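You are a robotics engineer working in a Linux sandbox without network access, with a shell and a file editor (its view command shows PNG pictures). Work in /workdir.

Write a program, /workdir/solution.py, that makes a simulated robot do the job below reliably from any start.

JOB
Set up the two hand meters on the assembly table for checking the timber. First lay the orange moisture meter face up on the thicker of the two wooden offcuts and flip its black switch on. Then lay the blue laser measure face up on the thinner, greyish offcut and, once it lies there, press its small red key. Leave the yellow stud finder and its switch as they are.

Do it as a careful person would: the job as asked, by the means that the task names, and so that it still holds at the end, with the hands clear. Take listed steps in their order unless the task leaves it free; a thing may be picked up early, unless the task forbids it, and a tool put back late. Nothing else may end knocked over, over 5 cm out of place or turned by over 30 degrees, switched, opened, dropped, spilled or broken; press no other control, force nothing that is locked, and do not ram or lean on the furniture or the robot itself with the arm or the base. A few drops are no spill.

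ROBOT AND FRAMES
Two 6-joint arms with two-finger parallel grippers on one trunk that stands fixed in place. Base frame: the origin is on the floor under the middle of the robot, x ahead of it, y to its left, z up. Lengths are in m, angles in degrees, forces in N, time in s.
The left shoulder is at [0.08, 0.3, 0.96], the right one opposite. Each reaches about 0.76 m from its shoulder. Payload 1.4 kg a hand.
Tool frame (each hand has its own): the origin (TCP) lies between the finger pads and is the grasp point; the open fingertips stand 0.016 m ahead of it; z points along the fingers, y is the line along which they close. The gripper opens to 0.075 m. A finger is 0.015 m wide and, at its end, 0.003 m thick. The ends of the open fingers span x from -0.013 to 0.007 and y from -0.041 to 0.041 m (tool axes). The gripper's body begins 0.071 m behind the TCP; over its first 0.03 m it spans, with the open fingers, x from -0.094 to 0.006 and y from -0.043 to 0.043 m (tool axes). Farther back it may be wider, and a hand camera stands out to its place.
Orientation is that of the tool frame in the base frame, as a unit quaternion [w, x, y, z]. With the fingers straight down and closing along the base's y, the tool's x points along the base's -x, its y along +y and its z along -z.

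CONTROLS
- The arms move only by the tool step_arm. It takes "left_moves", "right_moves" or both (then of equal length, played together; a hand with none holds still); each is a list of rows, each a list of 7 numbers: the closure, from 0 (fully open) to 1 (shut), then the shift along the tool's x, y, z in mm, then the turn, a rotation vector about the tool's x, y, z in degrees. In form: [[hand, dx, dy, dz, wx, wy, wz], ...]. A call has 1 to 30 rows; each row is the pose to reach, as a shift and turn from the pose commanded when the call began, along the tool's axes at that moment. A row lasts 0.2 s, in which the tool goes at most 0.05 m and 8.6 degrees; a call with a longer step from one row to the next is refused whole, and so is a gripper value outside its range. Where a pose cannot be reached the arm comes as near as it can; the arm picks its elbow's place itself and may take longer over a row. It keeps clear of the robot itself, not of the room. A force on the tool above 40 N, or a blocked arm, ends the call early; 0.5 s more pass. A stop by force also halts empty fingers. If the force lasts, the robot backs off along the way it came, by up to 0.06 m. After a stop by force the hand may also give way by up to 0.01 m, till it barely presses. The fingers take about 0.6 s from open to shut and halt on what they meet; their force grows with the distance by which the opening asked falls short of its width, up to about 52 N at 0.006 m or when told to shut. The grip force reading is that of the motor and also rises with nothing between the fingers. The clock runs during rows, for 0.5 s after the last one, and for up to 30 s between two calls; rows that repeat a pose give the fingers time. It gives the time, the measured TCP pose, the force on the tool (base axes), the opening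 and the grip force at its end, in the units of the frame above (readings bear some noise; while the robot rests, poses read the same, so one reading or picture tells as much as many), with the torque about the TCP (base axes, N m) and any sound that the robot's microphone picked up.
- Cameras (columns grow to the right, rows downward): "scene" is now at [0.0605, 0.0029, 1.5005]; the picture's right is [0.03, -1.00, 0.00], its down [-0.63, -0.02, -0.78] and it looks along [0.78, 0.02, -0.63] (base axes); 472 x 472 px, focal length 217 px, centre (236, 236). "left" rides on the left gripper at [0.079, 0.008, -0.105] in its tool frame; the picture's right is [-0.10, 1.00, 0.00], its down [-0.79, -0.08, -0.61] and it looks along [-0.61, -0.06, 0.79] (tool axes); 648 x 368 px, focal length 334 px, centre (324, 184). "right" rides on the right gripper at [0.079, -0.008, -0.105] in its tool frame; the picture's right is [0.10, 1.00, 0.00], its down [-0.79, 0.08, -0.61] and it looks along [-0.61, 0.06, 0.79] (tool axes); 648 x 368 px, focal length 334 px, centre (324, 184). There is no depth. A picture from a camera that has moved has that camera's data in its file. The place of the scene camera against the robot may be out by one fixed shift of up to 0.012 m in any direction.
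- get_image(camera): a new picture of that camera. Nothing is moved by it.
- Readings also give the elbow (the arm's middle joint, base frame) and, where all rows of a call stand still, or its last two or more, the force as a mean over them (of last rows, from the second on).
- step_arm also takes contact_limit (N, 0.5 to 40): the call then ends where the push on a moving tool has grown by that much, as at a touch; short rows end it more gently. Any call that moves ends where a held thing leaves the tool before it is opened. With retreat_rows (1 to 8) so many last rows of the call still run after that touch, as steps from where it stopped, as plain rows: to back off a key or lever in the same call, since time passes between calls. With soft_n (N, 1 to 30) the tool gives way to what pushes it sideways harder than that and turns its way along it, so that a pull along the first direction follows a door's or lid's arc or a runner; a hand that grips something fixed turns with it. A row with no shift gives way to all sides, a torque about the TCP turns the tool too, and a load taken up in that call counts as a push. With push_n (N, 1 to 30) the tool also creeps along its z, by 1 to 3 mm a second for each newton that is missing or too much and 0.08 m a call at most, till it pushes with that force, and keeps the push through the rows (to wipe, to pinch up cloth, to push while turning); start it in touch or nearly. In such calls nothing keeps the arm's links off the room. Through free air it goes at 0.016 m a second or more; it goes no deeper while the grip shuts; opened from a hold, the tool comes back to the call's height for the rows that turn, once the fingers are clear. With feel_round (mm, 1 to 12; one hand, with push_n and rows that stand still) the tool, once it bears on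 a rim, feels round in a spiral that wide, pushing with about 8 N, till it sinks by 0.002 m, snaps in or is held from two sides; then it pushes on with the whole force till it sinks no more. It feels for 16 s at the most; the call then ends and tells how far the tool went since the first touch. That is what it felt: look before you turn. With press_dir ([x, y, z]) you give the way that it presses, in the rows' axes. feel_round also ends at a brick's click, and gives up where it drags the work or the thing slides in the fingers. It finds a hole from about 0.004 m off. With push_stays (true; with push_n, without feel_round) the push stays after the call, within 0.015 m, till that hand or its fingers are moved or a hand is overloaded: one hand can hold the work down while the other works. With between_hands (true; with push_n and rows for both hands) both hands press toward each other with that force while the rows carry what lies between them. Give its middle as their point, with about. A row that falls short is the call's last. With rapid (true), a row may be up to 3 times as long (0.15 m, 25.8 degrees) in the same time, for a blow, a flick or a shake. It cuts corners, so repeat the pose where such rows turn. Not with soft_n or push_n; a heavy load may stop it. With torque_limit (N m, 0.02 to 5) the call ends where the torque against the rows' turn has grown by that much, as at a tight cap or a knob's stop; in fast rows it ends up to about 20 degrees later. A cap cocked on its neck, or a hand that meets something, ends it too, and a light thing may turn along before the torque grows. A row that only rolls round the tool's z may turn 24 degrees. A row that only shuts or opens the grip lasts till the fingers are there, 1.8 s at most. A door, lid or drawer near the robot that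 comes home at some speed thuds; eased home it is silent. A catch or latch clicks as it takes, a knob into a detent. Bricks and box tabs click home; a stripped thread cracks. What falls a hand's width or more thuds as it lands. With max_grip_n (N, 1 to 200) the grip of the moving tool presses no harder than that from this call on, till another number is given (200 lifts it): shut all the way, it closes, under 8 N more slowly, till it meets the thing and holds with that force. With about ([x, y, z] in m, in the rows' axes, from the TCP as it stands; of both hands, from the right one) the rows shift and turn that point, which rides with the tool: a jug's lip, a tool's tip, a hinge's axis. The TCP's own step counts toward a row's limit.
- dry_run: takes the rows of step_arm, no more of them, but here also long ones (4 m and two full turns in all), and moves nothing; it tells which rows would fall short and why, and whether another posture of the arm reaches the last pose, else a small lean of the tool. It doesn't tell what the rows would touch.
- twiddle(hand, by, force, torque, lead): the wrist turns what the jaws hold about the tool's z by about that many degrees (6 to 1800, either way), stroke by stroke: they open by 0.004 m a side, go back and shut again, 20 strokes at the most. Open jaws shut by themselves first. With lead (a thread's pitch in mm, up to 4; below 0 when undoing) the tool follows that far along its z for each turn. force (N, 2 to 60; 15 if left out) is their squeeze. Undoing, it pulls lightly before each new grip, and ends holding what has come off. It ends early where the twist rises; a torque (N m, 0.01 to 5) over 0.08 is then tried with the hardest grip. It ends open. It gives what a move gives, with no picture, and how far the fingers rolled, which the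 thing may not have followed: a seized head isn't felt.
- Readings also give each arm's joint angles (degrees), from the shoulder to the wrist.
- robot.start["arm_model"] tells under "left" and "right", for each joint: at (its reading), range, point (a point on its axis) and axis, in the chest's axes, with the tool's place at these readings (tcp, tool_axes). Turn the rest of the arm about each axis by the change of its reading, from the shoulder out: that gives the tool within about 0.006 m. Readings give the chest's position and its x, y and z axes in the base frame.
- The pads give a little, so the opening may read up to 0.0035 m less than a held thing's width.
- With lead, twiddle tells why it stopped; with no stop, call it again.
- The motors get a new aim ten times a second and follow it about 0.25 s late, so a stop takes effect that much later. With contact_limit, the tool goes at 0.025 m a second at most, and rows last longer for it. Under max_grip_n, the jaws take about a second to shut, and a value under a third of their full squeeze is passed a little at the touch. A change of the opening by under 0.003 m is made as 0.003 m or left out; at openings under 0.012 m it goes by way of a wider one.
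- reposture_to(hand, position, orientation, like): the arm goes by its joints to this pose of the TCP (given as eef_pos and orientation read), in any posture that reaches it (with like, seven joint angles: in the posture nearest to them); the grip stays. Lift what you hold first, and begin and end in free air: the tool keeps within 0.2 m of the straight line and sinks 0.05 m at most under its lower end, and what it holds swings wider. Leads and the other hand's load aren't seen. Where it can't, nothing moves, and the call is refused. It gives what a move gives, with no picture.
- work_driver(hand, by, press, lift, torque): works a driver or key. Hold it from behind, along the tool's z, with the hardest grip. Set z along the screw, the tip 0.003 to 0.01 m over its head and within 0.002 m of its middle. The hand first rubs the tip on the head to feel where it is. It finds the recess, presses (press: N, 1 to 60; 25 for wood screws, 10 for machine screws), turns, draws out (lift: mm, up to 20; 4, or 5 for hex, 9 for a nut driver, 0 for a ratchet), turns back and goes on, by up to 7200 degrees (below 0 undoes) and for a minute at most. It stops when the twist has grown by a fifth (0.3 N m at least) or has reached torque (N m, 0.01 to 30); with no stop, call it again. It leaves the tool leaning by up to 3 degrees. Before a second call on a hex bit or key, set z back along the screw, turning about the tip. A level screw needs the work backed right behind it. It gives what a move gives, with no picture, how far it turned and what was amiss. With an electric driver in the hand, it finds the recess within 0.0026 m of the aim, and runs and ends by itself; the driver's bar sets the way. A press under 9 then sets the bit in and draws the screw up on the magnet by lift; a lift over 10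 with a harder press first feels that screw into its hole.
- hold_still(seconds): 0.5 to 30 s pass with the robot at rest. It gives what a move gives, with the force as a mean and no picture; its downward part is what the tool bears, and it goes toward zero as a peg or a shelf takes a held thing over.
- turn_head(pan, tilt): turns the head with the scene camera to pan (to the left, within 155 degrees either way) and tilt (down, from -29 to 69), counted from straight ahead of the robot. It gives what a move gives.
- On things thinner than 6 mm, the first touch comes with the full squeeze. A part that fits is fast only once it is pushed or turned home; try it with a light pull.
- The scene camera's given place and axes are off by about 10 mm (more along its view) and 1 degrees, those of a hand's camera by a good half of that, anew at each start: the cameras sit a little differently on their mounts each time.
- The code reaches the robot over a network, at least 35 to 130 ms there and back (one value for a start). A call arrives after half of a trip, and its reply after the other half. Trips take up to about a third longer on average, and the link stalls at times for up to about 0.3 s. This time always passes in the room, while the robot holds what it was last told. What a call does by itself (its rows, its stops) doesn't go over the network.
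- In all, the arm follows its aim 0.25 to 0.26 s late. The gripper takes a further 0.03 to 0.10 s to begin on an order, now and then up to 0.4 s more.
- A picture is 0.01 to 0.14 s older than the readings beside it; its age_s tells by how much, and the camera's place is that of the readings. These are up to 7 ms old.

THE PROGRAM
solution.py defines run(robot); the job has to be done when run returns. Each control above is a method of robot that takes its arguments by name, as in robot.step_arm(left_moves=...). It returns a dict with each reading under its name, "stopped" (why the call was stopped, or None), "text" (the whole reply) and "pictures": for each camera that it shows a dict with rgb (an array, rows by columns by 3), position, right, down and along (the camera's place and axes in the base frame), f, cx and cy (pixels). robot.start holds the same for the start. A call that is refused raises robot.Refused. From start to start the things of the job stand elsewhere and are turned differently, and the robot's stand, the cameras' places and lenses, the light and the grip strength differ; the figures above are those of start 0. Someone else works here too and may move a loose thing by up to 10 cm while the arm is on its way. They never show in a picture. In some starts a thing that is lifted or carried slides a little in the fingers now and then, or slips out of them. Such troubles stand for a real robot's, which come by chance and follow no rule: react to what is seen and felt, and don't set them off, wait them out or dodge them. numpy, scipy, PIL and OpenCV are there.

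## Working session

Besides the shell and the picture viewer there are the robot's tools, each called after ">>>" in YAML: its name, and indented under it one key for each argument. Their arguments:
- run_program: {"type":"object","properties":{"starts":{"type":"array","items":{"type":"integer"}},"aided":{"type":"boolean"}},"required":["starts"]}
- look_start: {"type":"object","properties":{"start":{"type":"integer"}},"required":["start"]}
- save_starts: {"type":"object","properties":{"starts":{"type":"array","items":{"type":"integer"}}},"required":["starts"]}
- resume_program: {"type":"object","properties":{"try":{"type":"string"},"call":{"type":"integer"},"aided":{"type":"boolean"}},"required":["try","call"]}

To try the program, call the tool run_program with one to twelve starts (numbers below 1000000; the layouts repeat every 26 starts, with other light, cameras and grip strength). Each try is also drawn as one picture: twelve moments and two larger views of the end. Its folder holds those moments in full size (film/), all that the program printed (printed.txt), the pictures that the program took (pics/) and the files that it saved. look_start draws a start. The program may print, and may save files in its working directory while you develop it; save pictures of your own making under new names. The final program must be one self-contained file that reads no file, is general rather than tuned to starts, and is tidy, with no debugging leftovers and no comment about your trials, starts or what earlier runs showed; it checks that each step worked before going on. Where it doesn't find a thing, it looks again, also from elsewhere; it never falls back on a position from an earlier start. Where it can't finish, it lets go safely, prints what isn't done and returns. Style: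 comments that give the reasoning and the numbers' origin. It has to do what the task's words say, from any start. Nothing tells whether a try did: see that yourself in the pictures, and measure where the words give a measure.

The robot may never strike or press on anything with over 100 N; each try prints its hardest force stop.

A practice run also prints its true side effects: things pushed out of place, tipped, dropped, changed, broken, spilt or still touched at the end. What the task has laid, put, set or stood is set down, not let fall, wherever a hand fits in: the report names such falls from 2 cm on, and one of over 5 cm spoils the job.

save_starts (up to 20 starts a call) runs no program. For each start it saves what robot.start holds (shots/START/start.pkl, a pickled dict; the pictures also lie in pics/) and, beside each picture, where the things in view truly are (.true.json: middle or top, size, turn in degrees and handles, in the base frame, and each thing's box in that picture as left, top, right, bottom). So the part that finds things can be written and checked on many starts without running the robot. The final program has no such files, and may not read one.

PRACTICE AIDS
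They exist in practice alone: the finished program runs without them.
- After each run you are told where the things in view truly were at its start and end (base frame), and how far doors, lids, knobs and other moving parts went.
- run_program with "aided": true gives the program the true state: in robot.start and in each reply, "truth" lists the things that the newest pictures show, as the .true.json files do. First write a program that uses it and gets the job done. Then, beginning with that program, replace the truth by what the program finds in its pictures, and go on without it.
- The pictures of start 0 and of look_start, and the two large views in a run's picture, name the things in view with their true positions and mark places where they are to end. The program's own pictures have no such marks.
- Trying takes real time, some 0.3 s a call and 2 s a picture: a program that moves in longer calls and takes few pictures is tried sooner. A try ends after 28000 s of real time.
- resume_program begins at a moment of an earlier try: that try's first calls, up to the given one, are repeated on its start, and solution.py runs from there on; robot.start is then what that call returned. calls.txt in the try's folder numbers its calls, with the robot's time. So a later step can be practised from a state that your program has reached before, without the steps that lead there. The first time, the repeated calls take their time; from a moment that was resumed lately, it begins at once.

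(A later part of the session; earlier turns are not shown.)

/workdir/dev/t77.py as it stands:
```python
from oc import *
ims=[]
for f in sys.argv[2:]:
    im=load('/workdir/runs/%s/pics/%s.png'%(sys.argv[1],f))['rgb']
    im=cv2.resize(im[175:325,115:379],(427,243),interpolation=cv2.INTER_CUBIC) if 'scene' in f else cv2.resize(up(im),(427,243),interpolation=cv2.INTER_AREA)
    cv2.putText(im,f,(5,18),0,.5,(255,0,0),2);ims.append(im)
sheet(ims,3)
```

>>> run_program:
  starts: [298,299,300,301,302,303,304,305,306,307,308,309]

```text
start 298: the program ran to its end; ended at 231 s after 122 calls; force stops 0; side effects: none; picture: runs/049_start298/film.png
truly, at the start (base frame, m): moisture meter middle [0.559, -0.115, 0.914], turned 87.0 degrees; stud offcut middle [0.65, -0.246, 0.919], turned 3.0 degrees; laser measure middle [0.627, -0.005, 0.914], turned 128.0 degrees; floor plank offcut middle [0.601, 0.184, 0.91], turned -33.0 degrees; stud finder middle [0.771, -0.067, 0.915], turned 90.0 degrees; smoke detector middle [0.66, -0.398, 0.918], turned -90.0 degrees; dust cloth middle [0.674, 0.499, 0.902], its own corners [[0.544, 0.616, 0.901], [0.555, 0.377, 0.902], [0.797, 0.387, 0.901], [0.785, 0.622, 0.901]], 100% lying open; batteries drawer middle [0.704, -0.25, 0.7], slid to 0.0 (shut 0.0, open 0.34)
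truly, at the end (base frame, m): moisture meter middle [0.626, -0.247, 0.952], turned 93.0 degrees; stud offcut middle [0.65, -0.246, 0.919], turned 3.0 degrees; laser measure middle [0.599, 0.187, 0.934], turned 58.0 degrees; floor plank offcut middle [0.601, 0.184, 0.91], turned -33.0 degrees; laser measure m button middle [0.61, 0.18, 0.952], slid to -0.0 (shut 0.0, open 0.004); stud finder middle [0.771, -0.067, 0.915], turned 90.0 degrees; nine volt battery middle [0.621, -0.531, 0.908], turned -70.0 degrees; smoke detector test button middle [0.628, -0.398, 0.94], slid to -0.0 (shut 0.0, open 0.004); smoke detector middle [0.66, -0.398, 0.918], turned -90.0 degrees; dust cloth middle [0.674, 0.499, 0.902], its own corners [[0.544, 0.616, 0.901], [0.555, 0.377, 0.902], [0.797, 0.387, 0.901], [0.785, 0.622, 0.901]], 100% lying open; smoke detector battery cover middle [0.684, -0.398, 0.939], turned to -0.0 degrees (shut 0.0, open 110.0)
truly, parts that move: batteries drawer slides from 0 (shut) to 340 (open) mm: 0 at the start, 0 to 0 on the way, 0 at the end; smoke detector battery cover turns from 0 (shut) to 110 (open) degrees: -0 at the start, -0 to -0 on the way, -0 at the end; moisture meter switch turns from 0 (shut) to 50 (open) degrees: -0 at the start, -0 to 50 on the way, 50 at the end; laser measure m button slides from 0 (shut) to 4 (open) mm: -0 at the start, -0 to 4 on the way, -0 at the end; stud finder switch turns from 0 (shut) to 50 (open) degrees: -0 at the start, -0 to -0 on the way, -0 at the end; bulb test board switch turns from 0 (shut) to 50 (open) degrees: -0 at the start, -0 to -0 on the way, -0 at the end; smoke detector test button slides from 0 (shut) to 4 (open) mm: -0 at the start, -0 to -0 on the way, -0 at the end; tag printer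 print button slides from 0 (shut) to 4 (open) mm: -0 at the start, -0 to -0 on the way, -0 at the end

start 299: the program ran to its end; ended at 198 s after 100 calls; force stops 0; side effects: none; picture: runs/049_start299/film.png
truly, at the start (base frame, m): moisture meter middle [0.51, 0.096, 0.914], turned 53.0 degrees; stud offcut middle [0.551, -0.06, 0.919], turned -173.0 degrees; laser measure middle [0.469, 0.245, 0.914], turned 178.0 degrees; floor plank offcut middle [0.658, 0.354, 0.91], turned -175.0 degrees; stud finder middle [0.704, 0.139, 0.915], turned -168.0 degrees; smoke detector middle [0.61, -0.218, 0.918], turned -90.0 degrees; wire nut middle [0.536, -0.287, 0.687], turned -73.0 degrees; wire nut middle [0.537, -0.325, 0.687], turned -104.0 degrees; nine volt battery middle [0.571, -0.481, 0.908], turned -70.0 degrees; wire nut middle [0.534, -0.251, 0.687], turned -81.0 degrees; smoke detector battery cover middle [0.634, -0.218, 0.939], turned to -0.0 degrees (shut 0.0, open 110.0); wire nut middle [0.534, -0.219, 0.687], turned -90.0 degrees; dry cell middle [0.557, -0.166, 0.681], turned -89.0 degrees; batteries drawer middle [0.654, -0.2, 0.7], slid to 0.0 (shut 0.0, open 0.34); dry cell middle [0.558, -0.093, 0.681], turned -87.0 degrees; dry cell middle [0.558, -0.023, 0.681], turned -86.0 degrees
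truly, at the end (base frame, m): moisture meter middle [0.519, -0.063, 0.952], turned 83.0 degrees; stud offcut middle [0.551, -0.06, 0.919], turned -173.0 degrees; laser measure middle [0.666, 0.36, 0.934], turned -90.0 degrees; floor plank offcut middle [0.658, 0.354, 0.91], turned -175.0 degrees; laser measure m button middle [0.654, 0.36, 0.952], slid to -0.0 (shut 0.0, open 0.004); stud finder middle [0.704, 0.139, 0.915], turned -168.0 degrees; nine volt battery middle [0.571, -0.481, 0.908], turned -70.0 degrees; dust cloth middle [0.624, 0.549, 0.902], its own corners [[0.494, 0.666, 0.901], [0.505, 0.427, 0.902], [0.747, 0.437, 0.901], [0.735, 0.672, 0.901]], 100% lying open; smoke detector middle [0.61, -0.218, 0.918], turned -90.0 degrees
truly, parts that move: smoke detector battery cover turns from 0 (shut) to 110 (open) degrees: -0 at the start, -0 to -0 on the way, -0 at the end; batteries drawer slides from 0 (shut) to 340 (open) mm: 0 at the start, 0 to 0 on the way, 0 at the end; moisture meter switch turns from 0 (shut) to 50 (open) degrees: -0 at the start, -0 to 50 on the way, 50 at the end; smoke detector test button slides from 0 (shut) to 4 (open) mm: -0 at the start, -0 to -0 on the way, -0 at the end; bulb test board switch turns from 0 (shut) to 50 (open) degrees: -0 at the start, -0 to -0 on the way, -0 at the end; stud finder switch turns from 0 (shut) to 50 (open) degrees: -0 at the start, -0 to -0 on the way, -0 at the end; laser measure m button slides from 0 (shut) to 4 (open) mm: -0 at the start, -0 to 4 on the way, -0 at the end; tag printer print button slides from 0 (shut) to 4 (open) mm: -0 at the start, -0 to -0 on the way, -0 at the end
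Setback: the laser measure has been moved.

start 300: the program ran to its end; ended at 277 s after 146 calls; force stops 0; side effects: none; picture: runs/049_start300/film.png
truly, at the start (base frame, m): moisture meter middle [0.617, 0.046, 0.914], turned -90.0 degrees; stud offcut middle [0.676, -0.068, 0.919], turned 0.0 degrees; laser measure middle [0.559, 0.139, 0.914], turned 130.0 degrees; floor plank offcut middle [0.65, 0.328, 0.91], turned -159.0 degrees; stud finder middle [0.733, 0.19, 0.915], turned -82.0 degrees; smoke detector test button middle [0.628, -0.234, 0.94], slid to -0.0 (shut 0.0, open 0.004); smoke detector middle [0.66, -0.234, 0.918], turned -90.0 degrees; smoke detector battery cover middle [0.684, -0.234, 0.939], turned to -0.0 degrees (shut 0.0, open 110.0); dust cloth middle [0.674, 0.549, 0.902], its own corners [[0.544, 0.666, 0.901], [0.555, 0.427, 0.902], [0.797, 0.437, 0.901], [0.785, 0.672, 0.901]], 100% lying open; batteries drawer middle [0.704, -0.2, 0.7], slid to 0.0 (shut 0.0, open 0.34); dry cell middle [0.639, -0.022, 0.681], turned -90.0 degrees
truly, at the end (base frame, m): moisture meter middle [0.648, -0.067, 0.952], turned -87.0 degrees; stud offcut middle [0.676, -0.068, 0.919], turned 0.0 degrees; moisture meter switch middle [0.626, -0.068, 0.977], turned to 49.4 degrees (shut 0.0, open 50.0); laser measure middle [0.645, 0.323, 0.934], turned 114.0 degrees; floor plank offcut middle [0.65, 0.328, 0.91], turned -159.0 degrees; laser measure m button middle [0.656, 0.328, 0.952], slid to -0.0 (shut 0.0, open 0.004); stud finder middle [0.733, 0.19, 0.915], turned -82.0 degrees; nine volt battery middle [0.621, -0.481, 0.908], turned -70.0 degrees; dust cloth middle [0.674, 0.549, 0.902], its own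 corners [[0.544, 0.666, 0.901], [0.555, 0.427, 0.902], [0.797, 0.437, 0.901], [0.785, 0.672, 0.901]], 100% lying open
truly, parts that move: smoke detector test button slides from 0 (shut) to 4 (open) mm: -0 at the start, -0 to -0 on the way, -0 at the end; smoke detector battery cover turns from 0 (shut) to 110 (open) degrees: -0 at the start, -0 to -0 on the way, -0 at the end; batteries drawer slides from 0 (shut) to 340 (open) mm: 0 at the start, 0 to 0 on the way, 0 at the end; moisture meter switch turns from 0 (shut) to 50 (open) degrees: -0 at the start, -0 to 50 on the way, 49.4 at the end; laser measure m button slides from 0 (shut) to 4 (open) mm: -0 at the start, -0 to 4 on the way, -0 at the end; stud finder switch turns from 0 (shut) to 50 (open) degrees: -0 at the start, -0 to -0 on the way, -0 at the end; bulb test board switch turns from 0 (shut) to 50 (open) degrees: -0 at the start, -0 to -0 on the way, -0 at the end; tag printer print button slides from 0 (shut) to 4 (open) mm: -0 at the start, -0 to -0 on the way, -0 at the end
Setback: stopped in row 6 (right hand): the held thing left the tool; the commanded pose is now the measured one.
Setback: stopped in row 6 (right hand): the held thing left the tool; the commanded pose is now the measured one.
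Setback: the laser measure's place was not as it had been seen.

start 301: the program ran to its end; ended at 223 s after 126 calls; force stops 0; side effects: none; picture: runs/049_start301/film.png
truly, at the start (base frame, m): moisture meter middle [0.639, 0.038, 0.914], turned 108.0 degrees; stud offcut middle [0.63, -0.075, 0.919], turned 0.0 degrees; moisture meter switch middle [0.67, 0.048, 0.939], turned to -0.0 degrees (shut 0.0, open 50.0); laser measure middle [0.57, 0.217, 0.914], turned 92.0 degrees; floor plank offcut middle [0.683, 0.356, 0.91], turned 174.0 degrees; stud finder middle [0.748, 0.181, 0.915], turned -157.0 degrees; smoke detector test button middle [0.628, -0.225, 0.94], slid to -0.0 (shut 0.0, open 0.004); smoke detector middle [0.66, -0.225, 0.918], turned -90.0 degrees; smoke detector battery cover middle [0.684, -0.225, 0.939], turned to -0.0 degrees (shut 0.0, open 110.0); batteries drawer middle [0.704, -0.2, 0.7], slid to 0.0 (shut 0.0, open 0.34); dust cloth middle [0.674, 0.549, 0.902], its own corners [[0.544, 0.666, 0.901], [0.555, 0.427, 0.902], [0.797, 0.437, 0.901], [0.785, 0.672, 0.901]], 100% lying open; dry cell middle [0.639, -0.022, 0.681], turned -90.0 degrees
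truly, at the end (base frame, m): moisture meter middle [0.597, -0.069, 0.952], turned 100.0 degrees; stud offcut middle [0.63, -0.075, 0.919], turned 0.0 degrees; laser measure middle [0.673, 0.355, 0.934], turned 86.0 degrees; floor plank offcut middle [0.683, 0.356, 0.91], turned 174.0 degrees; laser measure m button middle [0.685, 0.354, 0.952], slid to -0.0 (shut 0.0, open 0.004); stud finder middle [0.748, 0.181, 0.915], turned -157.0 degrees; nine volt battery middle [0.621, -0.481, 0.908], turned -70.0 degrees
truly, parts that move: moisture meter switch turns from 0 (shut) to 50 (open) degrees: -0 at the start, -0 to 50 on the way, 50 at the end; smoke detector test button slides from 0 (shut) to 4 (open) mm: -0 at the start, -0 to -0 on the way, -0 at the end; smoke detector battery cover turns from 0 (shut) to 110 (open) degrees: -0 at the start, -0 to -0 on the way, -0 at the end; batteries drawer slides from 0 (shut) to 340 (open) mm: 0 at the start, 0 to 0 on the way, 0 at the end; stud finder switch turns from 0 (shut) to 50 (open) degrees: -0 at the start, -0 to -0 on the way, -0 at the end; laser measure m button slides from 0 (shut) to 4 (open) mm: -0 at the start, -0 to 4 on the way, -0 at the end; bulb test board switch turns from 0 (shut) to 50 (open) degrees: -0 at the start, -0 to -0 on the way, -0 at the end; tag printer print button slides from 0 (shut) to 4 (open) mm: -0 at the start, -0 to -0 on the way, -0 at the end
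Setback: stopped in row 6 (left hand): the held thing left the tool; the commanded pose is now the measured one.

start 302: the program ran to its end; ended at 200 s after 108 calls; force stops 0; side effects: none; picture: runs/049_start302/film.png
truly, at the start (base frame, m): moisture meter middle [0.567, 0.073, 0.914], turned -90.0 degrees; stud offcut middle [0.663, -0.033, 0.919], turned 177.0 degrees; laser measure middle [0.559, 0.152, 0.914], turned -75.0 degrees; floor plank offcut middle [0.577, 0.29, 0.91], turned -169.0 degrees; stud finder middle [0.69, 0.136, 0.915], turned 174.0 degrees; smoke detector test button middle [0.578, -0.207, 0.94], slid to -0.0 (shut 0.0, open 0.004); smoke detector middle [0.61, -0.207, 0.918], turned -90.0 degrees; nine volt battery middle [0.571, -0.481, 0.908], turned -70.0 degrees; smoke detector battery cover middle [0.634, -0.207, 0.939], turned to -0.0 degrees (shut 0.0, open 110.0); dry cell middle [0.557, -0.166, 0.681], turned -89.0 degrees; dry cell middle [0.558, -0.093, 0.681], turned -87.0 degrees; batteries drawer middle [0.654, -0.2, 0.7], slid to 0.0 (shut 0.0, open 0.34); dust cloth middle [0.624, 0.549, 0.902], its own corners [[0.494, 0.666, 0.901], [0.505, 0.427, 0.902], [0.747, 0.437, 0.901], [0.735, 0.672, 0.901]], 100% lying open; dry cell middle [0.558, -0.023, 0.681], turned -86.0 degrees; work gloves middle [0.723, -0.601, 0.913], turned -2.0 degrees
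truly, at the end (base frame, m): moisture meter middle [0.642, -0.029, 0.952], turned -81.0 degrees; stud offcut middle [0.663, -0.033, 0.919], turned 177.0 degrees; moisture meter switch middle [0.621, -0.032, 0.977], turned to 49.5 degrees (shut 0.0, open 50.0); laser measure middle [0.578, 0.289, 0.934], turned -80.0 degrees; floor plank offcut middle [0.577, 0.29, 0.91], turned -169.0 degrees; laser measure m button middle [0.566, 0.287, 0.952], slid to -0.0 (shut 0.0, open 0.004); stud finder middle [0.69, 0.136, 0.915], turned 174.0 degrees; nine volt battery middle [0.571, -0.481, 0.908], turned -70.0 degrees; dust cloth middle [0.624, 0.549, 0.902], its own corners [[0.494, 0.666, 0.901], [0.505, 0.427, 0.902], [0.747, 0.437, 0.901], [0.735, 0.672, 0.901]], 100% lying open
truly, parts that move: smoke detector test button slides from 0 (shut) to 4 (open) mm: -0 at the start, -0 to -0 on the way, -0 at the end; smoke detector battery cover turns from 0 (shut) to 110 (open) degrees: -0 at the start, -0 to -0 on the way, -0 at the end; batteries drawer slides from 0 (shut) to 340 (open) mm: 0 at the start, 0 to 0 on the way, 0 at the end; moisture meter switch turns from 0 (shut) to 50 (open) degrees: -0 at the start, -0 to 50 on the way, 49.5 at the end; laser measure m button slides from 0 (shut) to 4 (open) mm: -0 at the start, -0 to 4 on the way, -0 at the end; stud finder switch turns from 0 (shut) to 50 (open) degrees: -0 at the start, -0 to -0 on the way, -0 at the end; bulb test board switch turns from 0 (shut) to 50 (open) degrees: -0 at the start, -0 to -0 on the way, -0 at the end; tag printer print button slides from 0 (shut) to 4 (open) mm: -0 at the start, -0 to -0 on the way, -0 at the end
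Setback: stopped in row 4 (left hand): the held thing left the tool; the commanded pose is now the measured one.

start 303: the program ran to its end; ended at 160 s after 85 calls; force stops 0; side effects: none; picture: runs/049_start303/film.png
truly, at the start (base frame, m): moisture meter middle [0.491, 0.026, 0.914], turned 0.0 degrees; stud offcut middle [0.569, -0.126, 0.919], turned 177.0 degrees; laser measure middle [0.509, 0.139, 0.914], turned -82.0 degrees; floor plank offcut middle [0.569, 0.28, 0.91], turned -150.0 degrees; stud finder middle [0.652, 0.044, 0.915], turned 31.0 degrees; smoke detector test button middle [0.578, -0.269, 0.94], slid to -0.0 (shut 0.0, open 0.004); smoke detector middle [0.61, -0.269, 0.918], turned -90.0 degrees; smoke detector battery cover middle [0.634, -0.269, 0.939], turned to -0.0 degrees (shut 0.0, open 110.0); dry cell middle [0.557, -0.216, 0.681], turned -89.0 degrees; batteries drawer middle [0.654, -0.25, 0.7], slid to 0.0 (shut 0.0, open 0.34); dry cell middle [0.558, -0.073, 0.681], turned -86.0 degrees; dust cloth middle [0.624, 0.499, 0.902], its own corners [[0.494, 0.616, 0.901], [0.505, 0.377, 0.902], [0.747, 0.387, 0.901], [0.735, 0.622, 0.901]], 100% lying open
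truly, at the end (base frame, m): moisture meter middle [0.595, -0.129, 0.952], turned -91.0 degrees; stud offcut middle [0.569, -0.126, 0.919], turned 177.0 degrees; moisture meter switch middle [0.573, -0.128, 0.977], turned to 50.0 degrees (shut 0.0, open 50.0); laser measure middle [0.569, 0.28, 0.934], turned -59.0 degrees; floor plank offcut middle [0.569, 0.28, 0.91], turned -150.0 degrees; laser measure m button middle [0.559, 0.274, 0.952], slid to -0.0 (shut 0.0, open 0.004); stud finder middle [0.652, 0.044, 0.915], turned 31.0 degrees; nine volt battery middle [0.571, -0.531, 0.908], turned -70.0 degrees; smoke detector test button middle [0.578, -0.269, 0.94], slid to -0.0 (shut 0.0, open 0.004); dust cloth middle [0.624, 0.499, 0.902], its own corners [[0.494, 0.616, 0.901], [0.505, 0.377, 0.902], [0.747, 0.387, 0.901], [0.735, 0.622, 0.901]], 100% lying open; smoke detector middle [0.61, -0.269, 0.918], turned -90.0 degrees; smoke detector battery cover middle [0.634, -0.269, 0.939], turned to -0.0 degrees (shut 0.0, open 110.0)
truly, parts that move: smoke detector test button slides from 0 (shut) to 4 (open) mm: -0 at the start, -0 to -0 on the way, -0 at the end; smoke detector battery cover turns from 0 (shut) to 110 (open) degrees: -0 at the start, -0 to -0 on the way, -0 at the end; batteries drawer slides from 0 (shut) to 340 (open) mm: 0 at the start, 0 to 0 on the way, 0 at the end; moisture meter switch turns from 0 (shut) to 50 (open) degrees: -0 at the start, -0 to 50 on the way, 50 at the end; laser measure m button slides from 0 (shut) to 4 (open) mm: -0 at the start, -0 to 4 on the way, -0 at the end; stud finder switch turns from 0 (shut) to 50 (open) degrees: -0 at the start, -0 to -0 on the way, -0 at the end; bulb test board switch turns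 from 0 (shut) to 50 (open) degrees: -0 at the start, -0 to -0 on the way, -0 at the end; tag printer print button slides from 0 (shut) to 4 (open) mm: -0 at the start, -0 to -0 on the way, -0 at the end

start 304: the program ran to its end; ended at 199 s after 104 calls; force stops 0; side effects: none; picture: runs/049_start304/film.png
truly, at the start (base frame, m): moisture meter middle [0.527, 0.078, 0.914], turned 93.0 degrees; stud offcut middle [0.58, -0.043, 0.919], turned 0.0 degrees; laser measure middle [0.545, 0.184, 0.914], turned -120.0 degrees; floor plank offcut middle [0.54, 0.335, 0.91], turned 164.0 degrees; stud finder middle [0.725, 0.203, 0.915], turned -11.0 degrees; smoke detector middle [0.61, -0.193, 0.918], turned -90.0 degrees; nine volt battery middle [0.571, -0.481, 0.908], turned -70.0 degrees; smoke detector battery cover middle [0.634, -0.193, 0.939], turned to -0.0 degrees (shut 0.0, open 110.0); dry cell middle [0.557, -0.166, 0.681], turned -89.0 degrees; batteries drawer middle [0.654, -0.2, 0.7], slid to 0.0 (shut 0.0, open 0.34); dry cell middle [0.558, -0.093, 0.681], turned -87.0 degrees; dry cell middle [0.558, -0.023, 0.681], turned -86.0 degrees; dust cloth middle [0.624, 0.549, 0.902], its own corners [[0.494, 0.666, 0.901], [0.505, 0.427, 0.902], [0.747, 0.437, 0.901], [0.735, 0.672, 0.901]], 100% lying open; work gloves middle [0.723, -0.601, 0.913], turned -2.0 degrees
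truly, at the end (base frame, m): moisture meter middle [0.546, -0.042, 0.952], turned 86.0 degrees; stud offcut middle [0.58, -0.043, 0.919], turned 0.0 degrees; laser measure middle [0.541, 0.337, 0.934], turned -112.0 degrees; floor plank offcut middle [0.54, 0.335, 0.91], turned 164.0 degrees; laser measure m button middle [0.53, 0.341, 0.952], slid to -0.0 (shut 0.0, open 0.004); stud finder middle [0.725, 0.203, 0.915], turned -11.0 degrees; nine volt battery middle [0.571, -0.481, 0.908], turned -70.0 degrees; dust cloth middle [0.624, 0.549, 0.902], its own corners [[0.494, 0.666, 0.901], [0.505, 0.427, 0.902], [0.747, 0.437, 0.901], [0.735, 0.672, 0.901]], 100% lying open
truly, parts that move: smoke detector battery cover turns from 0 (shut) to 110 (open) degrees: -0 at the start, -0 to -0 on the way, -0 at the end; batteries drawer slides from 0 (shut) to 340 (open) mm: 0 at the start, 0 to 0 on the way, 0 at the end; moisture meter switch turns from 0 (shut) to 50 (open) degrees: -0 at the start, -0 to 50 on the way, 50 at the end; laser measure m button slides from 0 (shut) to 4 (open) mm: -0 at the start, -0 to 4 on the way, -0 at the end; stud finder switch turns from 0 (shut) to 50 (open) degrees: -0 at the start, -0 to -0 on the way, -0 at the end; bulb test board switch turns from 0 (shut) to 50 (open) degrees: -0 at the start, -0 to -0 on the way, -0 at the end; smoke detector test button slides from 0 (shut) to 4 (open) mm: -0 at the start, -0 to -0 on the way, -0 at the end; tag printer cover turns from 0 (shut) to 90 (open) degrees: -0 at the start, -0 to -0 on the way, -0 at the end
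Setback: the moisture meter has been moved.

start 305: the program ran to its end; ended at 217 s after 119 calls; force stops 0; side effects: none; picture: runs/049_start305/film.png
truly, at the start (base frame, m): moisture meter middle [0.567, 0.047, 0.914], turned -90.0 degrees; stud offcut middle [0.584, -0.055, 0.919], turned -4.0 degrees; laser measure middle [0.525, 0.144, 0.914], turned 122.0 degrees; floor plank offcut middle [0.639, 0.288, 0.91], turned -4.0 degrees; stud finder middle [0.793, 0.183, 0.915], turned 88.0 degrees; smoke detector test button middle [0.578, -0.233, 0.94], slid to -0.0 (shut 0.0, open 0.004); smoke detector middle [0.61, -0.233, 0.918], turned -90.0 degrees; wire nut middle [0.536, -0.337, 0.687], turned -73.0 degrees; smoke detector battery cover middle [0.634, -0.233, 0.939], turned to -0.0 degrees (shut 0.0, open 110.0); wire nut middle [0.537, -0.375, 0.687], turned -104.0 degrees; dry cell middle [0.557, -0.216, 0.681], turned -89.0 degrees; dry cell middle [0.558, -0.143, 0.681], turned -87.0 degrees; dust cloth middle [0.624, 0.499, 0.902], its own corners [[0.494, 0.616, 0.901], [0.505, 0.377, 0.902], [0.747, 0.387, 0.901], [0.735, 0.622, 0.901]], 100% lying open; batteries drawer middle [0.654, -0.25, 0.7], slid to 0.0 (shut 0.0, open 0.34); dry cell middle [0.558, -0.073, 0.681], turned -86.0 degrees; magnetic catch middle [0.572, 0.644, 0.68], turned -96.0 degrees
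truly, at the end (base frame, m): moisture meter middle [0.633, -0.085, 0.952], turned -94.0 degrees; stud offcut middle [0.64, -0.092, 0.919], turned -4.0 degrees; moisture meter switch middle [0.611, -0.084, 0.977], turned to 49.5 degrees (shut 0.0, open 50.0); laser measure middle [0.622, 0.288, 0.934], turned 87.0 degrees; floor plank offcut middle [0.639, 0.288, 0.91], turned -4.0 degrees; laser measure m button middle [0.634, 0.287, 0.952], slid to -0.0 (shut 0.0, open 0.004); stud finder middle [0.793, 0.183, 0.915], turned 88.0 degrees; nine volt battery middle [0.571, -0.531, 0.908], turned -70.0 degrees; dust cloth middle [0.624, 0.499, 0.902], its own corners [[0.494, 0.616, 0.901], [0.505, 0.377, 0.902], [0.747, 0.387, 0.901], [0.735, 0.622, 0.901]], 100% lying open; smoke detector test button middle [0.578, -0.233, 0.94], slid to -0.0 (shut 0.0, open 0.004); smoke detector middle [0.61, -0.233, 0.918], turned -90.0 degrees
truly, parts that move: smoke detector test button slides from 0 (shut) to 4 (open) mm: -0 at the start, -0 to -0 on the way, -0 at the end; smoke detector battery cover turns from 0 (shut) to 110 (open) degrees: -0 at the start, -0 to -0 on the way, -0 at the end; batteries drawer slides from 0 (shut) to 340 (open) mm: 0 at the start, 0 to 0 on the way, 0 at the end; moisture meter switch turns from 0 (shut) to 50 (open) degrees: -0 at the start, -0 to 50 on the way, 49.5 at the end; laser measure m button slides from 0 (shut) to 4 (open) mm: -0 at the start, -0 to 4 on the way, -0 at the end; bulb test board switch turns from 0 (shut) to 50 (open) degrees: -0 at the start, -0 to -0 on the way, -0 at the end; stud finder switch turns from 0 (shut) to 50 (open) degrees: -0 at the start, -0 to -0 on the way, -0 at the end; tag printer cover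 turns from 0 (shut) to 90 (open) degrees: -0 at the start, -0 to -0 on the way, -0 at the end

start 306: the program ran to its end; ended at 176 s after 99 calls; force stops 0; side effects: none; picture: runs/049_start306/film.png
truly, at the start (base frame, m): moisture meter middle [0.554, 0.077, 0.914], turned 69.0 degrees; stud offcut middle [0.621, -0.067, 0.919], turned 16.0 degrees; laser measure middle [0.513, 0.213, 0.914], turned 96.0 degrees; floor plank offcut middle [0.591, 0.343, 0.91], turned 5.0 degrees; stud finder middle [0.704, 0.143, 0.915], turned 157.0 degrees; smoke detector middle [0.61, -0.238, 0.918], turned -90.0 degrees; wire nut middle [0.537, -0.275, 0.687], turned -104.0 degrees; smoke detector battery cover middle [0.634, -0.238, 0.939], turned to -0.0 degrees (shut 0.0, open 110.0); wire nut middle [0.536, -0.237, 0.687], turned -73.0 degrees; dry cell middle [0.557, -0.116, 0.681], turned -89.0 degrees; batteries drawer middle [0.654, -0.15, 0.7], slid to 0.0 (shut 0.0, open 0.34); dry cell middle [0.558, -0.043, 0.681], turned -87.0 degrees; dry cell middle [0.558, 0.027, 0.681], turned -86.0 degrees; dust cloth middle [0.624, 0.599, 0.902], its own corners [[0.494, 0.716, 0.901], [0.505, 0.477, 0.902], [0.747, 0.487, 0.901], [0.735, 0.722, 0.901]], 100% lying open; work gloves middle [0.723, -0.551, 0.913], turned -2.0 degrees
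truly, at the end (base frame, m): moisture meter middle [0.575, -0.078, 0.952], turned 85.0 degrees; stud offcut middle [0.621, -0.067, 0.919], turned 16.0 degrees; laser measure middle [0.593, 0.341, 0.934], turned 94.0 degrees; floor plank offcut middle [0.591, 0.343, 0.91], turned 5.0 degrees; laser measure m button middle [0.605, 0.342, 0.952], slid to -0.0 (shut 0.0, open 0.004); stud finder middle [0.704, 0.143, 0.915], turned 157.0 degrees; nine volt battery middle [0.571, -0.431, 0.908], turned -70.0 degrees; dust cloth middle [0.624, 0.599, 0.902], its own corners [[0.494, 0.716, 0.901], [0.505, 0.477, 0.902], [0.747, 0.487, 0.901], [0.735, 0.722, 0.901]], 100% lying open; smoke detector middle [0.61, -0.238, 0.918], turned -90.0 degrees
truly, parts that move: smoke detector battery cover turns from 0 (shut) to 110 (open) degrees: -0 at the start, -0 to -0 on the way, -0 at the end; batteries drawer slides from 0 (shut) to 340 (open) mm: 0 at the start, 0 to 0 on the way, 0 at the end; moisture meter switch turns from 0 (shut) to 50 (open) degrees: -0 at the start, -0 to 50 on the way, 50 at the end; stud finder switch turns from 0 (shut) to 50 (open) degrees: -0 at the start, -0 to -0 on the way, -0 at the end; bulb test board switch turns from 0 (shut) to 50 (open) degrees: -0 at the start, -0 to -0 on the way, -0 at the end; laser measure m button slides from 0 (shut) to 4 (open) mm: -0 at the start, -0 to 4 on the way, -0 at the end; smoke detector test button slides from 0 (shut) to 4 (open) mm: -0 at the start, -0 to -0 on the way, -0 at the end; tag printer print button slides from 0 (shut) to 4 (open) mm: -0 at the start, -0 to -0 on the way, -0 at the end

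start 307: the program ran to its end; ended at 270 s after 138 calls; force stops 0; side effects: none; picture: runs/049_start307/film.png
truly, at the start (base frame, m): moisture meter middle [0.528, -0.035, 0.914], turned -138.0 degrees; stud offcut middle [0.547, -0.189, 0.919], turned 179.0 degrees; laser measure middle [0.52, 0.09, 0.914], turned 110.0 degrees; floor plank offcut middle [0.646, 0.221, 0.91], turned -180.0 degrees; stud finder middle [0.692, 0.051, 0.915], turned -29.0 degrees; smoke detector middle [0.61, -0.328, 0.918], turned -90.0 degrees; smoke detector battery cover middle [0.634, -0.328, 0.939], turned to -0.0 degrees (shut 0.0, open 110.0); dry cell middle [0.557, -0.216, 0.681], turned -89.0 degrees; dust cloth middle [0.624, 0.499, 0.902], its own corners [[0.494, 0.616, 0.901], [0.505, 0.377, 0.902], [0.747, 0.387, 0.901], [0.735, 0.622, 0.901]], 100% lying open; dry cell middle [0.558, -0.143, 0.681], turned -87.0 degrees; batteries drawer middle [0.654, -0.25, 0.7], slid to 0.0 (shut 0.0, open 0.34); dry cell middle [0.558, -0.073, 0.681], turned -86.0 degrees; magnetic catch middle [0.572, 0.644, 0.68], turned -96.0 degrees
truly, at the end (base frame, m): moisture meter middle [0.556, -0.188, 0.952], turned -92.0 degrees; stud offcut middle [0.547, -0.189, 0.919], turned 179.0 degrees; moisture meter switch middle [0.534, -0.188, 0.977], turned to 50.0 degrees (shut 0.0, open 50.0); laser measure middle [0.635, 0.221, 0.934], turned 92.0 degrees; floor plank offcut middle [0.646, 0.221, 0.91], turned -180.0 degrees; laser measure m button middle [0.647, 0.222, 0.952], slid to -0.0 (shut 0.0, open 0.004); stud finder middle [0.692, 0.051, 0.915], turned -29.0 degrees; nine volt battery middle [0.571, -0.531, 0.908], turned -70.0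 degrees; dust cloth middle [0.624, 0.499, 0.902], its own corners [[0.494, 0.616, 0.901], [0.505, 0.377, 0.902], [0.747, 0.387, 0.901], [0.735, 0.622, 0.901]], 100% lying open; smoke detector middle [0.61, -0.328, 0.918], turned -90.0 degrees; smoke detector battery cover middle [0.634, -0.328, 0.939], turned to -0.0 degrees (shut 0.0, open 110.0)
truly, parts that move: smoke detector battery cover turns from 0 (shut) to 110 (open) degrees: -0 at the start, -0 to -0 on the way, -0 at the end; batteries drawer slides from 0 (shut) to 340 (open) mm: 0 at the start, 0 to 0 on the way, 0 at the end; moisture meter switch turns from 0 (shut) to 50 (open) degrees: -0 at the start, -0 to 50 on the way, 50 at the end; laser measure m button slides from 0 (shut) to 4 (open) mm: -0 at the start, -0 to 4 on the way, -0 at the end; stud finder switch turns from 0 (shut) to 50 (open) degrees: -0 at the start, -0 to -0 on the way, -0 at the end; bulb test board switch turns from 0 (shut) to 50 (open) degrees: -0 at the start, -0 to -0 on the way, -0 at the end; smoke detector test button slides from 0 (shut) to 4 (open) mm: -0 at the start, -0 to -0 on the way, -0 at the end; tag printer print button slides from 0 (shut) to 4 (open) mm: -0 at the start, -0 to -0 on the way, -0 at the end
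Setback: stopped in row 8 (left hand): the held thing left the tool; the commanded pose is now the measured one.
Setback: stopped in row 7 (left hand): the held thing left the tool; the commanded pose is now the measured one.
Setback: stopped in row 4 (left hand): the held thing left the tool; the commanded pose is now the measured one.

start 308: the program ran to its end; ended at 208 s after 106 calls; force stops 0; side effects: none; picture: runs/049_start308/film.png
truly, at the start (base frame, m): moisture meter middle [0.594, 0.028, 0.914], turned -55.0 degrees; stud offcut middle [0.58, -0.101, 0.919], turned 0.0 degrees; laser measure middle [0.507, 0.132, 0.914], turned -80.0 degrees; floor plank offcut middle [0.691, 0.293, 0.91], turned -143.0 degrees; stud finder middle [0.729, 0.063, 0.915], turned -179.0 degrees; smoke detector test button middle [0.578, -0.251, 0.94], slid to -0.0 (shut 0.0, open 0.004); smoke detector middle [0.61, -0.251, 0.918], turned -90.0 degrees; wire nut middle [0.536, -0.287, 0.687], turned -73.0 degrees; wire nut middle [0.537, -0.325, 0.687], turned -104.0 degrees; smoke detector battery cover middle [0.634, -0.251, 0.939], turned to -0.0 degrees (shut 0.0, open 110.0); wire nut middle [0.534, -0.251, 0.687], turned -81.0 degrees; wire nut middle [0.534, -0.219, 0.687], turned -90.0 degrees; dry cell middle [0.557, -0.166, 0.681], turned -89.0 degrees; batteries drawer middle [0.654, -0.2, 0.7], slid to 0.0 (shut 0.0, open 0.34); dry cell middle [0.558, -0.093, 0.681], turned -87.0 degrees; dust cloth middle [0.624, 0.549, 0.902], its own corners [[0.494, 0.666, 0.901], [0.505, 0.427, 0.902], [0.747, 0.437, 0.901], [0.735, 0.672, 0.901]], 100% lying open
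truly, at the end (base frame, m): moisture meter middle [0.596, -0.089, 0.952], turned -90.0 degrees; stud offcut middle [0.58, -0.101, 0.919], turned 0.0 degrees; moisture meter switch middle [0.574, -0.089, 0.977], turned to 49.7 degrees (shut 0.0, open 50.0); laser measure middle [0.663, 0.274, 0.934], turned -63.0 degrees; floor plank offcut middle [0.691, 0.293, 0.91], turned -143.0 degrees; laser measure m button middle [0.652, 0.269, 0.952], slid to -0.0 (shut 0.0, open 0.004); stud finder middle [0.729, 0.063, 0.915], turned -179.0 degrees; nine volt battery middle [0.571, -0.481, 0.908], turned -70.0 degrees; smoke detector test button middle [0.578, -0.251, 0.94], slid to -0.0 (shut 0.0, open 0.004); dust cloth middle [0.624, 0.549, 0.902], its own corners [[0.494, 0.666, 0.901], [0.505, 0.427, 0.902], [0.747, 0.437, 0.901], [0.735, 0.672, 0.901]], 100% lying open; smoke detector middle [0.61, -0.251, 0.918], turned -90.0 degrees; smoke detector battery cover middle [0.634, -0.251, 0.939], turned to -0.0 degrees (shut 0.0, open 110.0)
truly, parts that move: smoke detector test button slides from 0 (shut) to 4 (open) mm: -0 at the start, -0 to -0 on the way, -0 at the end; smoke detector battery cover turns from 0 (shut) to 110 (open) degrees: -0 at the start, -0 to -0 on the way, -0 at the end; batteries drawer slides from 0 (shut) to 340 (open) mm: 0 at the start, 0 to 0 on the way, 0 at the end; moisture meter switch turns from 0 (shut) to 50 (open) degrees: -0 at the start, -0 to 50 on the way, 49.7 at the end; laser measure m button slides from 0 (shut) to 4 (open) mm: -0 at the start, -0 to 4 on the way, -0 at the end; stud finder switch turns from 0 (shut) to 50 (open) degrees: -0 at the start, -0 to -0 on the way, -0 at the end; bulb test board switch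 turns from 0 (shut) to 50 (open) degrees: -0 at the start, -0 to -0 on the way, -0 at the end; tag printer print button slides from 0 (shut) to 4 (open) mm: -0 at the start, -0 to -0 on the way, -0 at the end
Setback: the laser measure has been moved.

start 309: the program ran to its end; ended at 157 s after 84 calls; force stops 0; side effects: none; picture: runs/049_start309/film.png
truly, at the start (base frame, m): moisture meter middle [0.57, 0.024, 0.914], turned -135.0 degrees; stud offcut middle [0.531, -0.109, 0.919], turned 177.0 degrees; laser measure middle [0.578, 0.172, 0.914], turned -64.0 degrees; floor plank offcut middle [0.585, 0.313, 0.91], turned -170.0 degrees; stud finder middle [0.702, -0.036, 0.915], turned 171.0 degrees; smoke detector test button middle [0.578, -0.262, 0.94], slid to -0.0 (shut 0.0, open 0.004); smoke detector middle [0.61, -0.262, 0.918], turned -90.0 degrees; smoke detector battery cover middle [0.634, -0.262, 0.939], turned to -0.0 degrees (shut 0.0, open 110.0); dry cell middle [0.557, -0.216, 0.681], turned -89.0 degrees; dust cloth middle [0.624, 0.499, 0.902], its own corners [[0.494, 0.616, 0.901], [0.505, 0.377, 0.902], [0.747, 0.387, 0.901], [0.735, 0.622, 0.901]], 100% lying open; dry cell middle [0.558, -0.143, 0.681], turned -87.0 degrees; batteries drawer middle [0.654, -0.25, 0.7], slid to 0.0 (shut 0.0, open 0.34); dry cell middle [0.558, -0.073, 0.681], turned -86.0 degrees; magnetic catch middle [0.572, 0.644, 0.68], turned -96.0 degrees
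truly, at the end (base frame, m): moisture meter middle [0.531, -0.118, 0.952], turned -101.0 degrees; stud offcut middle [0.531, -0.109, 0.919], turned 178.0 degrees; moisture meter switch middle [0.51, -0.114, 0.977], turned to 50.0 degrees (shut 0.0, open 50.0); laser measure middle [0.585, 0.315, 0.934], turned -79.0 degrees; floor plank offcut middle [0.585, 0.313, 0.91], turned -170.0 degrees; laser measure m button middle [0.573, 0.313, 0.952], slid to -0.0 (shut 0.0, open 0.004); stud finder middle [0.702, -0.036, 0.915], turned 171.0 degrees; nine volt battery middle [0.571, -0.531, 0.908], turned -70.0 degrees; dust cloth middle [0.624, 0.499, 0.902], its own corners [[0.494, 0.616, 0.901], [0.505, 0.377, 0.902], [0.747, 0.387, 0.901], [0.735, 0.622, 0.901]], 100% lying open; smoke detector test button middle [0.578, -0.262, 0.94], slid to -0.0 (shut 0.0, open 0.004); smoke detector middle [0.61, -0.262, 0.918], turned -90.0 degrees
truly, parts that move: smoke detector test button slides from 0 (shut) to 4 (open) mm: -0 at the start, -0 to -0 on the way, -0 at the end; smoke detector battery cover turns from 0 (shut) to 110 (open) degrees: -0 at the start, -0 to -0 on the way, -0 at the end; batteries drawer slides from 0 (shut) to 340 (open) mm: 0 at the start, 0 to 0 on the way, 0 at the end; moisture meter switch turns from 0 (shut) to 50 (open) degrees: -0 at the start, -0 to 50 on the way, 50 at the end; laser measure m button slides from 0 (shut) to 4 (open) mm: -0 at the start, -0 to 4 on the way, -0 at the end; stud finder switch turns from 0 (shut) to 50 (open) degrees: -0 at the start, -0 to -0 on the way, -0 at the end; bulb test board switch turns from 0 (shut) to 50 (open) degrees: -0 at the start, -0 to -0 on the way, -0 at the end; tag printer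 print button slides from 0 (shut) to 4 (open) mm: -0 at the start, -0 to -0 on the way, -0 at the end
```

```bash
cd /workdir && grep -n "OFFCUT_HALF =" dev/p1.py; for s in 300 305 306; do ls runs/049_start$s/pics/*.png | xargs -n1 basename | sed 's/.png//' | tr '\n' ' '; echo; done
```

```text
585:OFFCUT_HALF = np.array([0.110, 0.0445])  # both are 0.22 by 0.089 m
000_left 000_right 000_scene 007_scene 010_right 012_right 024_scene 027_right 029_right 041_scene 044_right 046_right 053_right 064_scene 067_right 069_right 103_right 107_scene 109_left 112_left 119_left 122_scene 136_scene 138_left 141_left 146_left 158_scene 160_left 162_left 164_left 171_left 175_scene 
000_left 000_right 000_scene 007_scene 010_right 012_right 019_right 042_scene 045_right 047_right 053_right 065_scene 068_right 070_right 073_right 100_right 105_scene 107_left 110_left 116_left 127_scene 129_left 132_left 134_left 141_left 145_scene 
000_left 000_right 000_scene 007_scene 010_left 012_left 015_left 021_left 033_scene 036_right 038_right 073_right 078_scene 081_left 083_left 086_left 092_left 103_scene 105_left 108_left 110_left 117_left 122_scene 
```

```bash
cd /workdir/dev && python3 t77.py 049_start305 007_scene 010_right 012_right 019_right 042_scene 045_right && cp ../z.png ../z305.png && python3 t77.py 049_start300 107_scene 112_left 119_left 122_scene 136_scene 146_left && cp ../z.png ../z300.png && python3 t77.py 049_start306 036_right 073_right 122_scene && cp ../z.png ../z306.png; grep -nE "^(10[5-9]|11[0-9]|12[0-9]|13[0-3]) " ../runs/049_start300/calls.txt | cut -d: -f2 | tr '\n' ';'
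```

```text
105 203.3 s step_arm;106 204.8 s step_arm;107 206.4 s step_arm;108 209.2 s step_arm;109 212.0 s step_arm;110 213.1 s turn_head;111 213.1 s get_image;112 221.8 s step_arm;113 221.8 s get_image;114 225.7 s step_arm;115 225.7 s get_image;116 228.4 s step_arm;117 229.6 s step_arm;118 231.2 s step_arm;119 236.2 s step_arm;120 236.2 s get_image;121 238.6 s step_arm;122 240.2 s step_arm;123 241.5 s step_arm;124 242.7 s step_arm;125 244.2 s step_arm;126 245.8 s step_arm;127 248.0 s step_arm;128 250.8 s step_arm;129 251.8 s turn_head;130 251.8 s get_image;131 257.0 s step_arm;132 257.1 s get_image;133 259.7 s step_arm;
```

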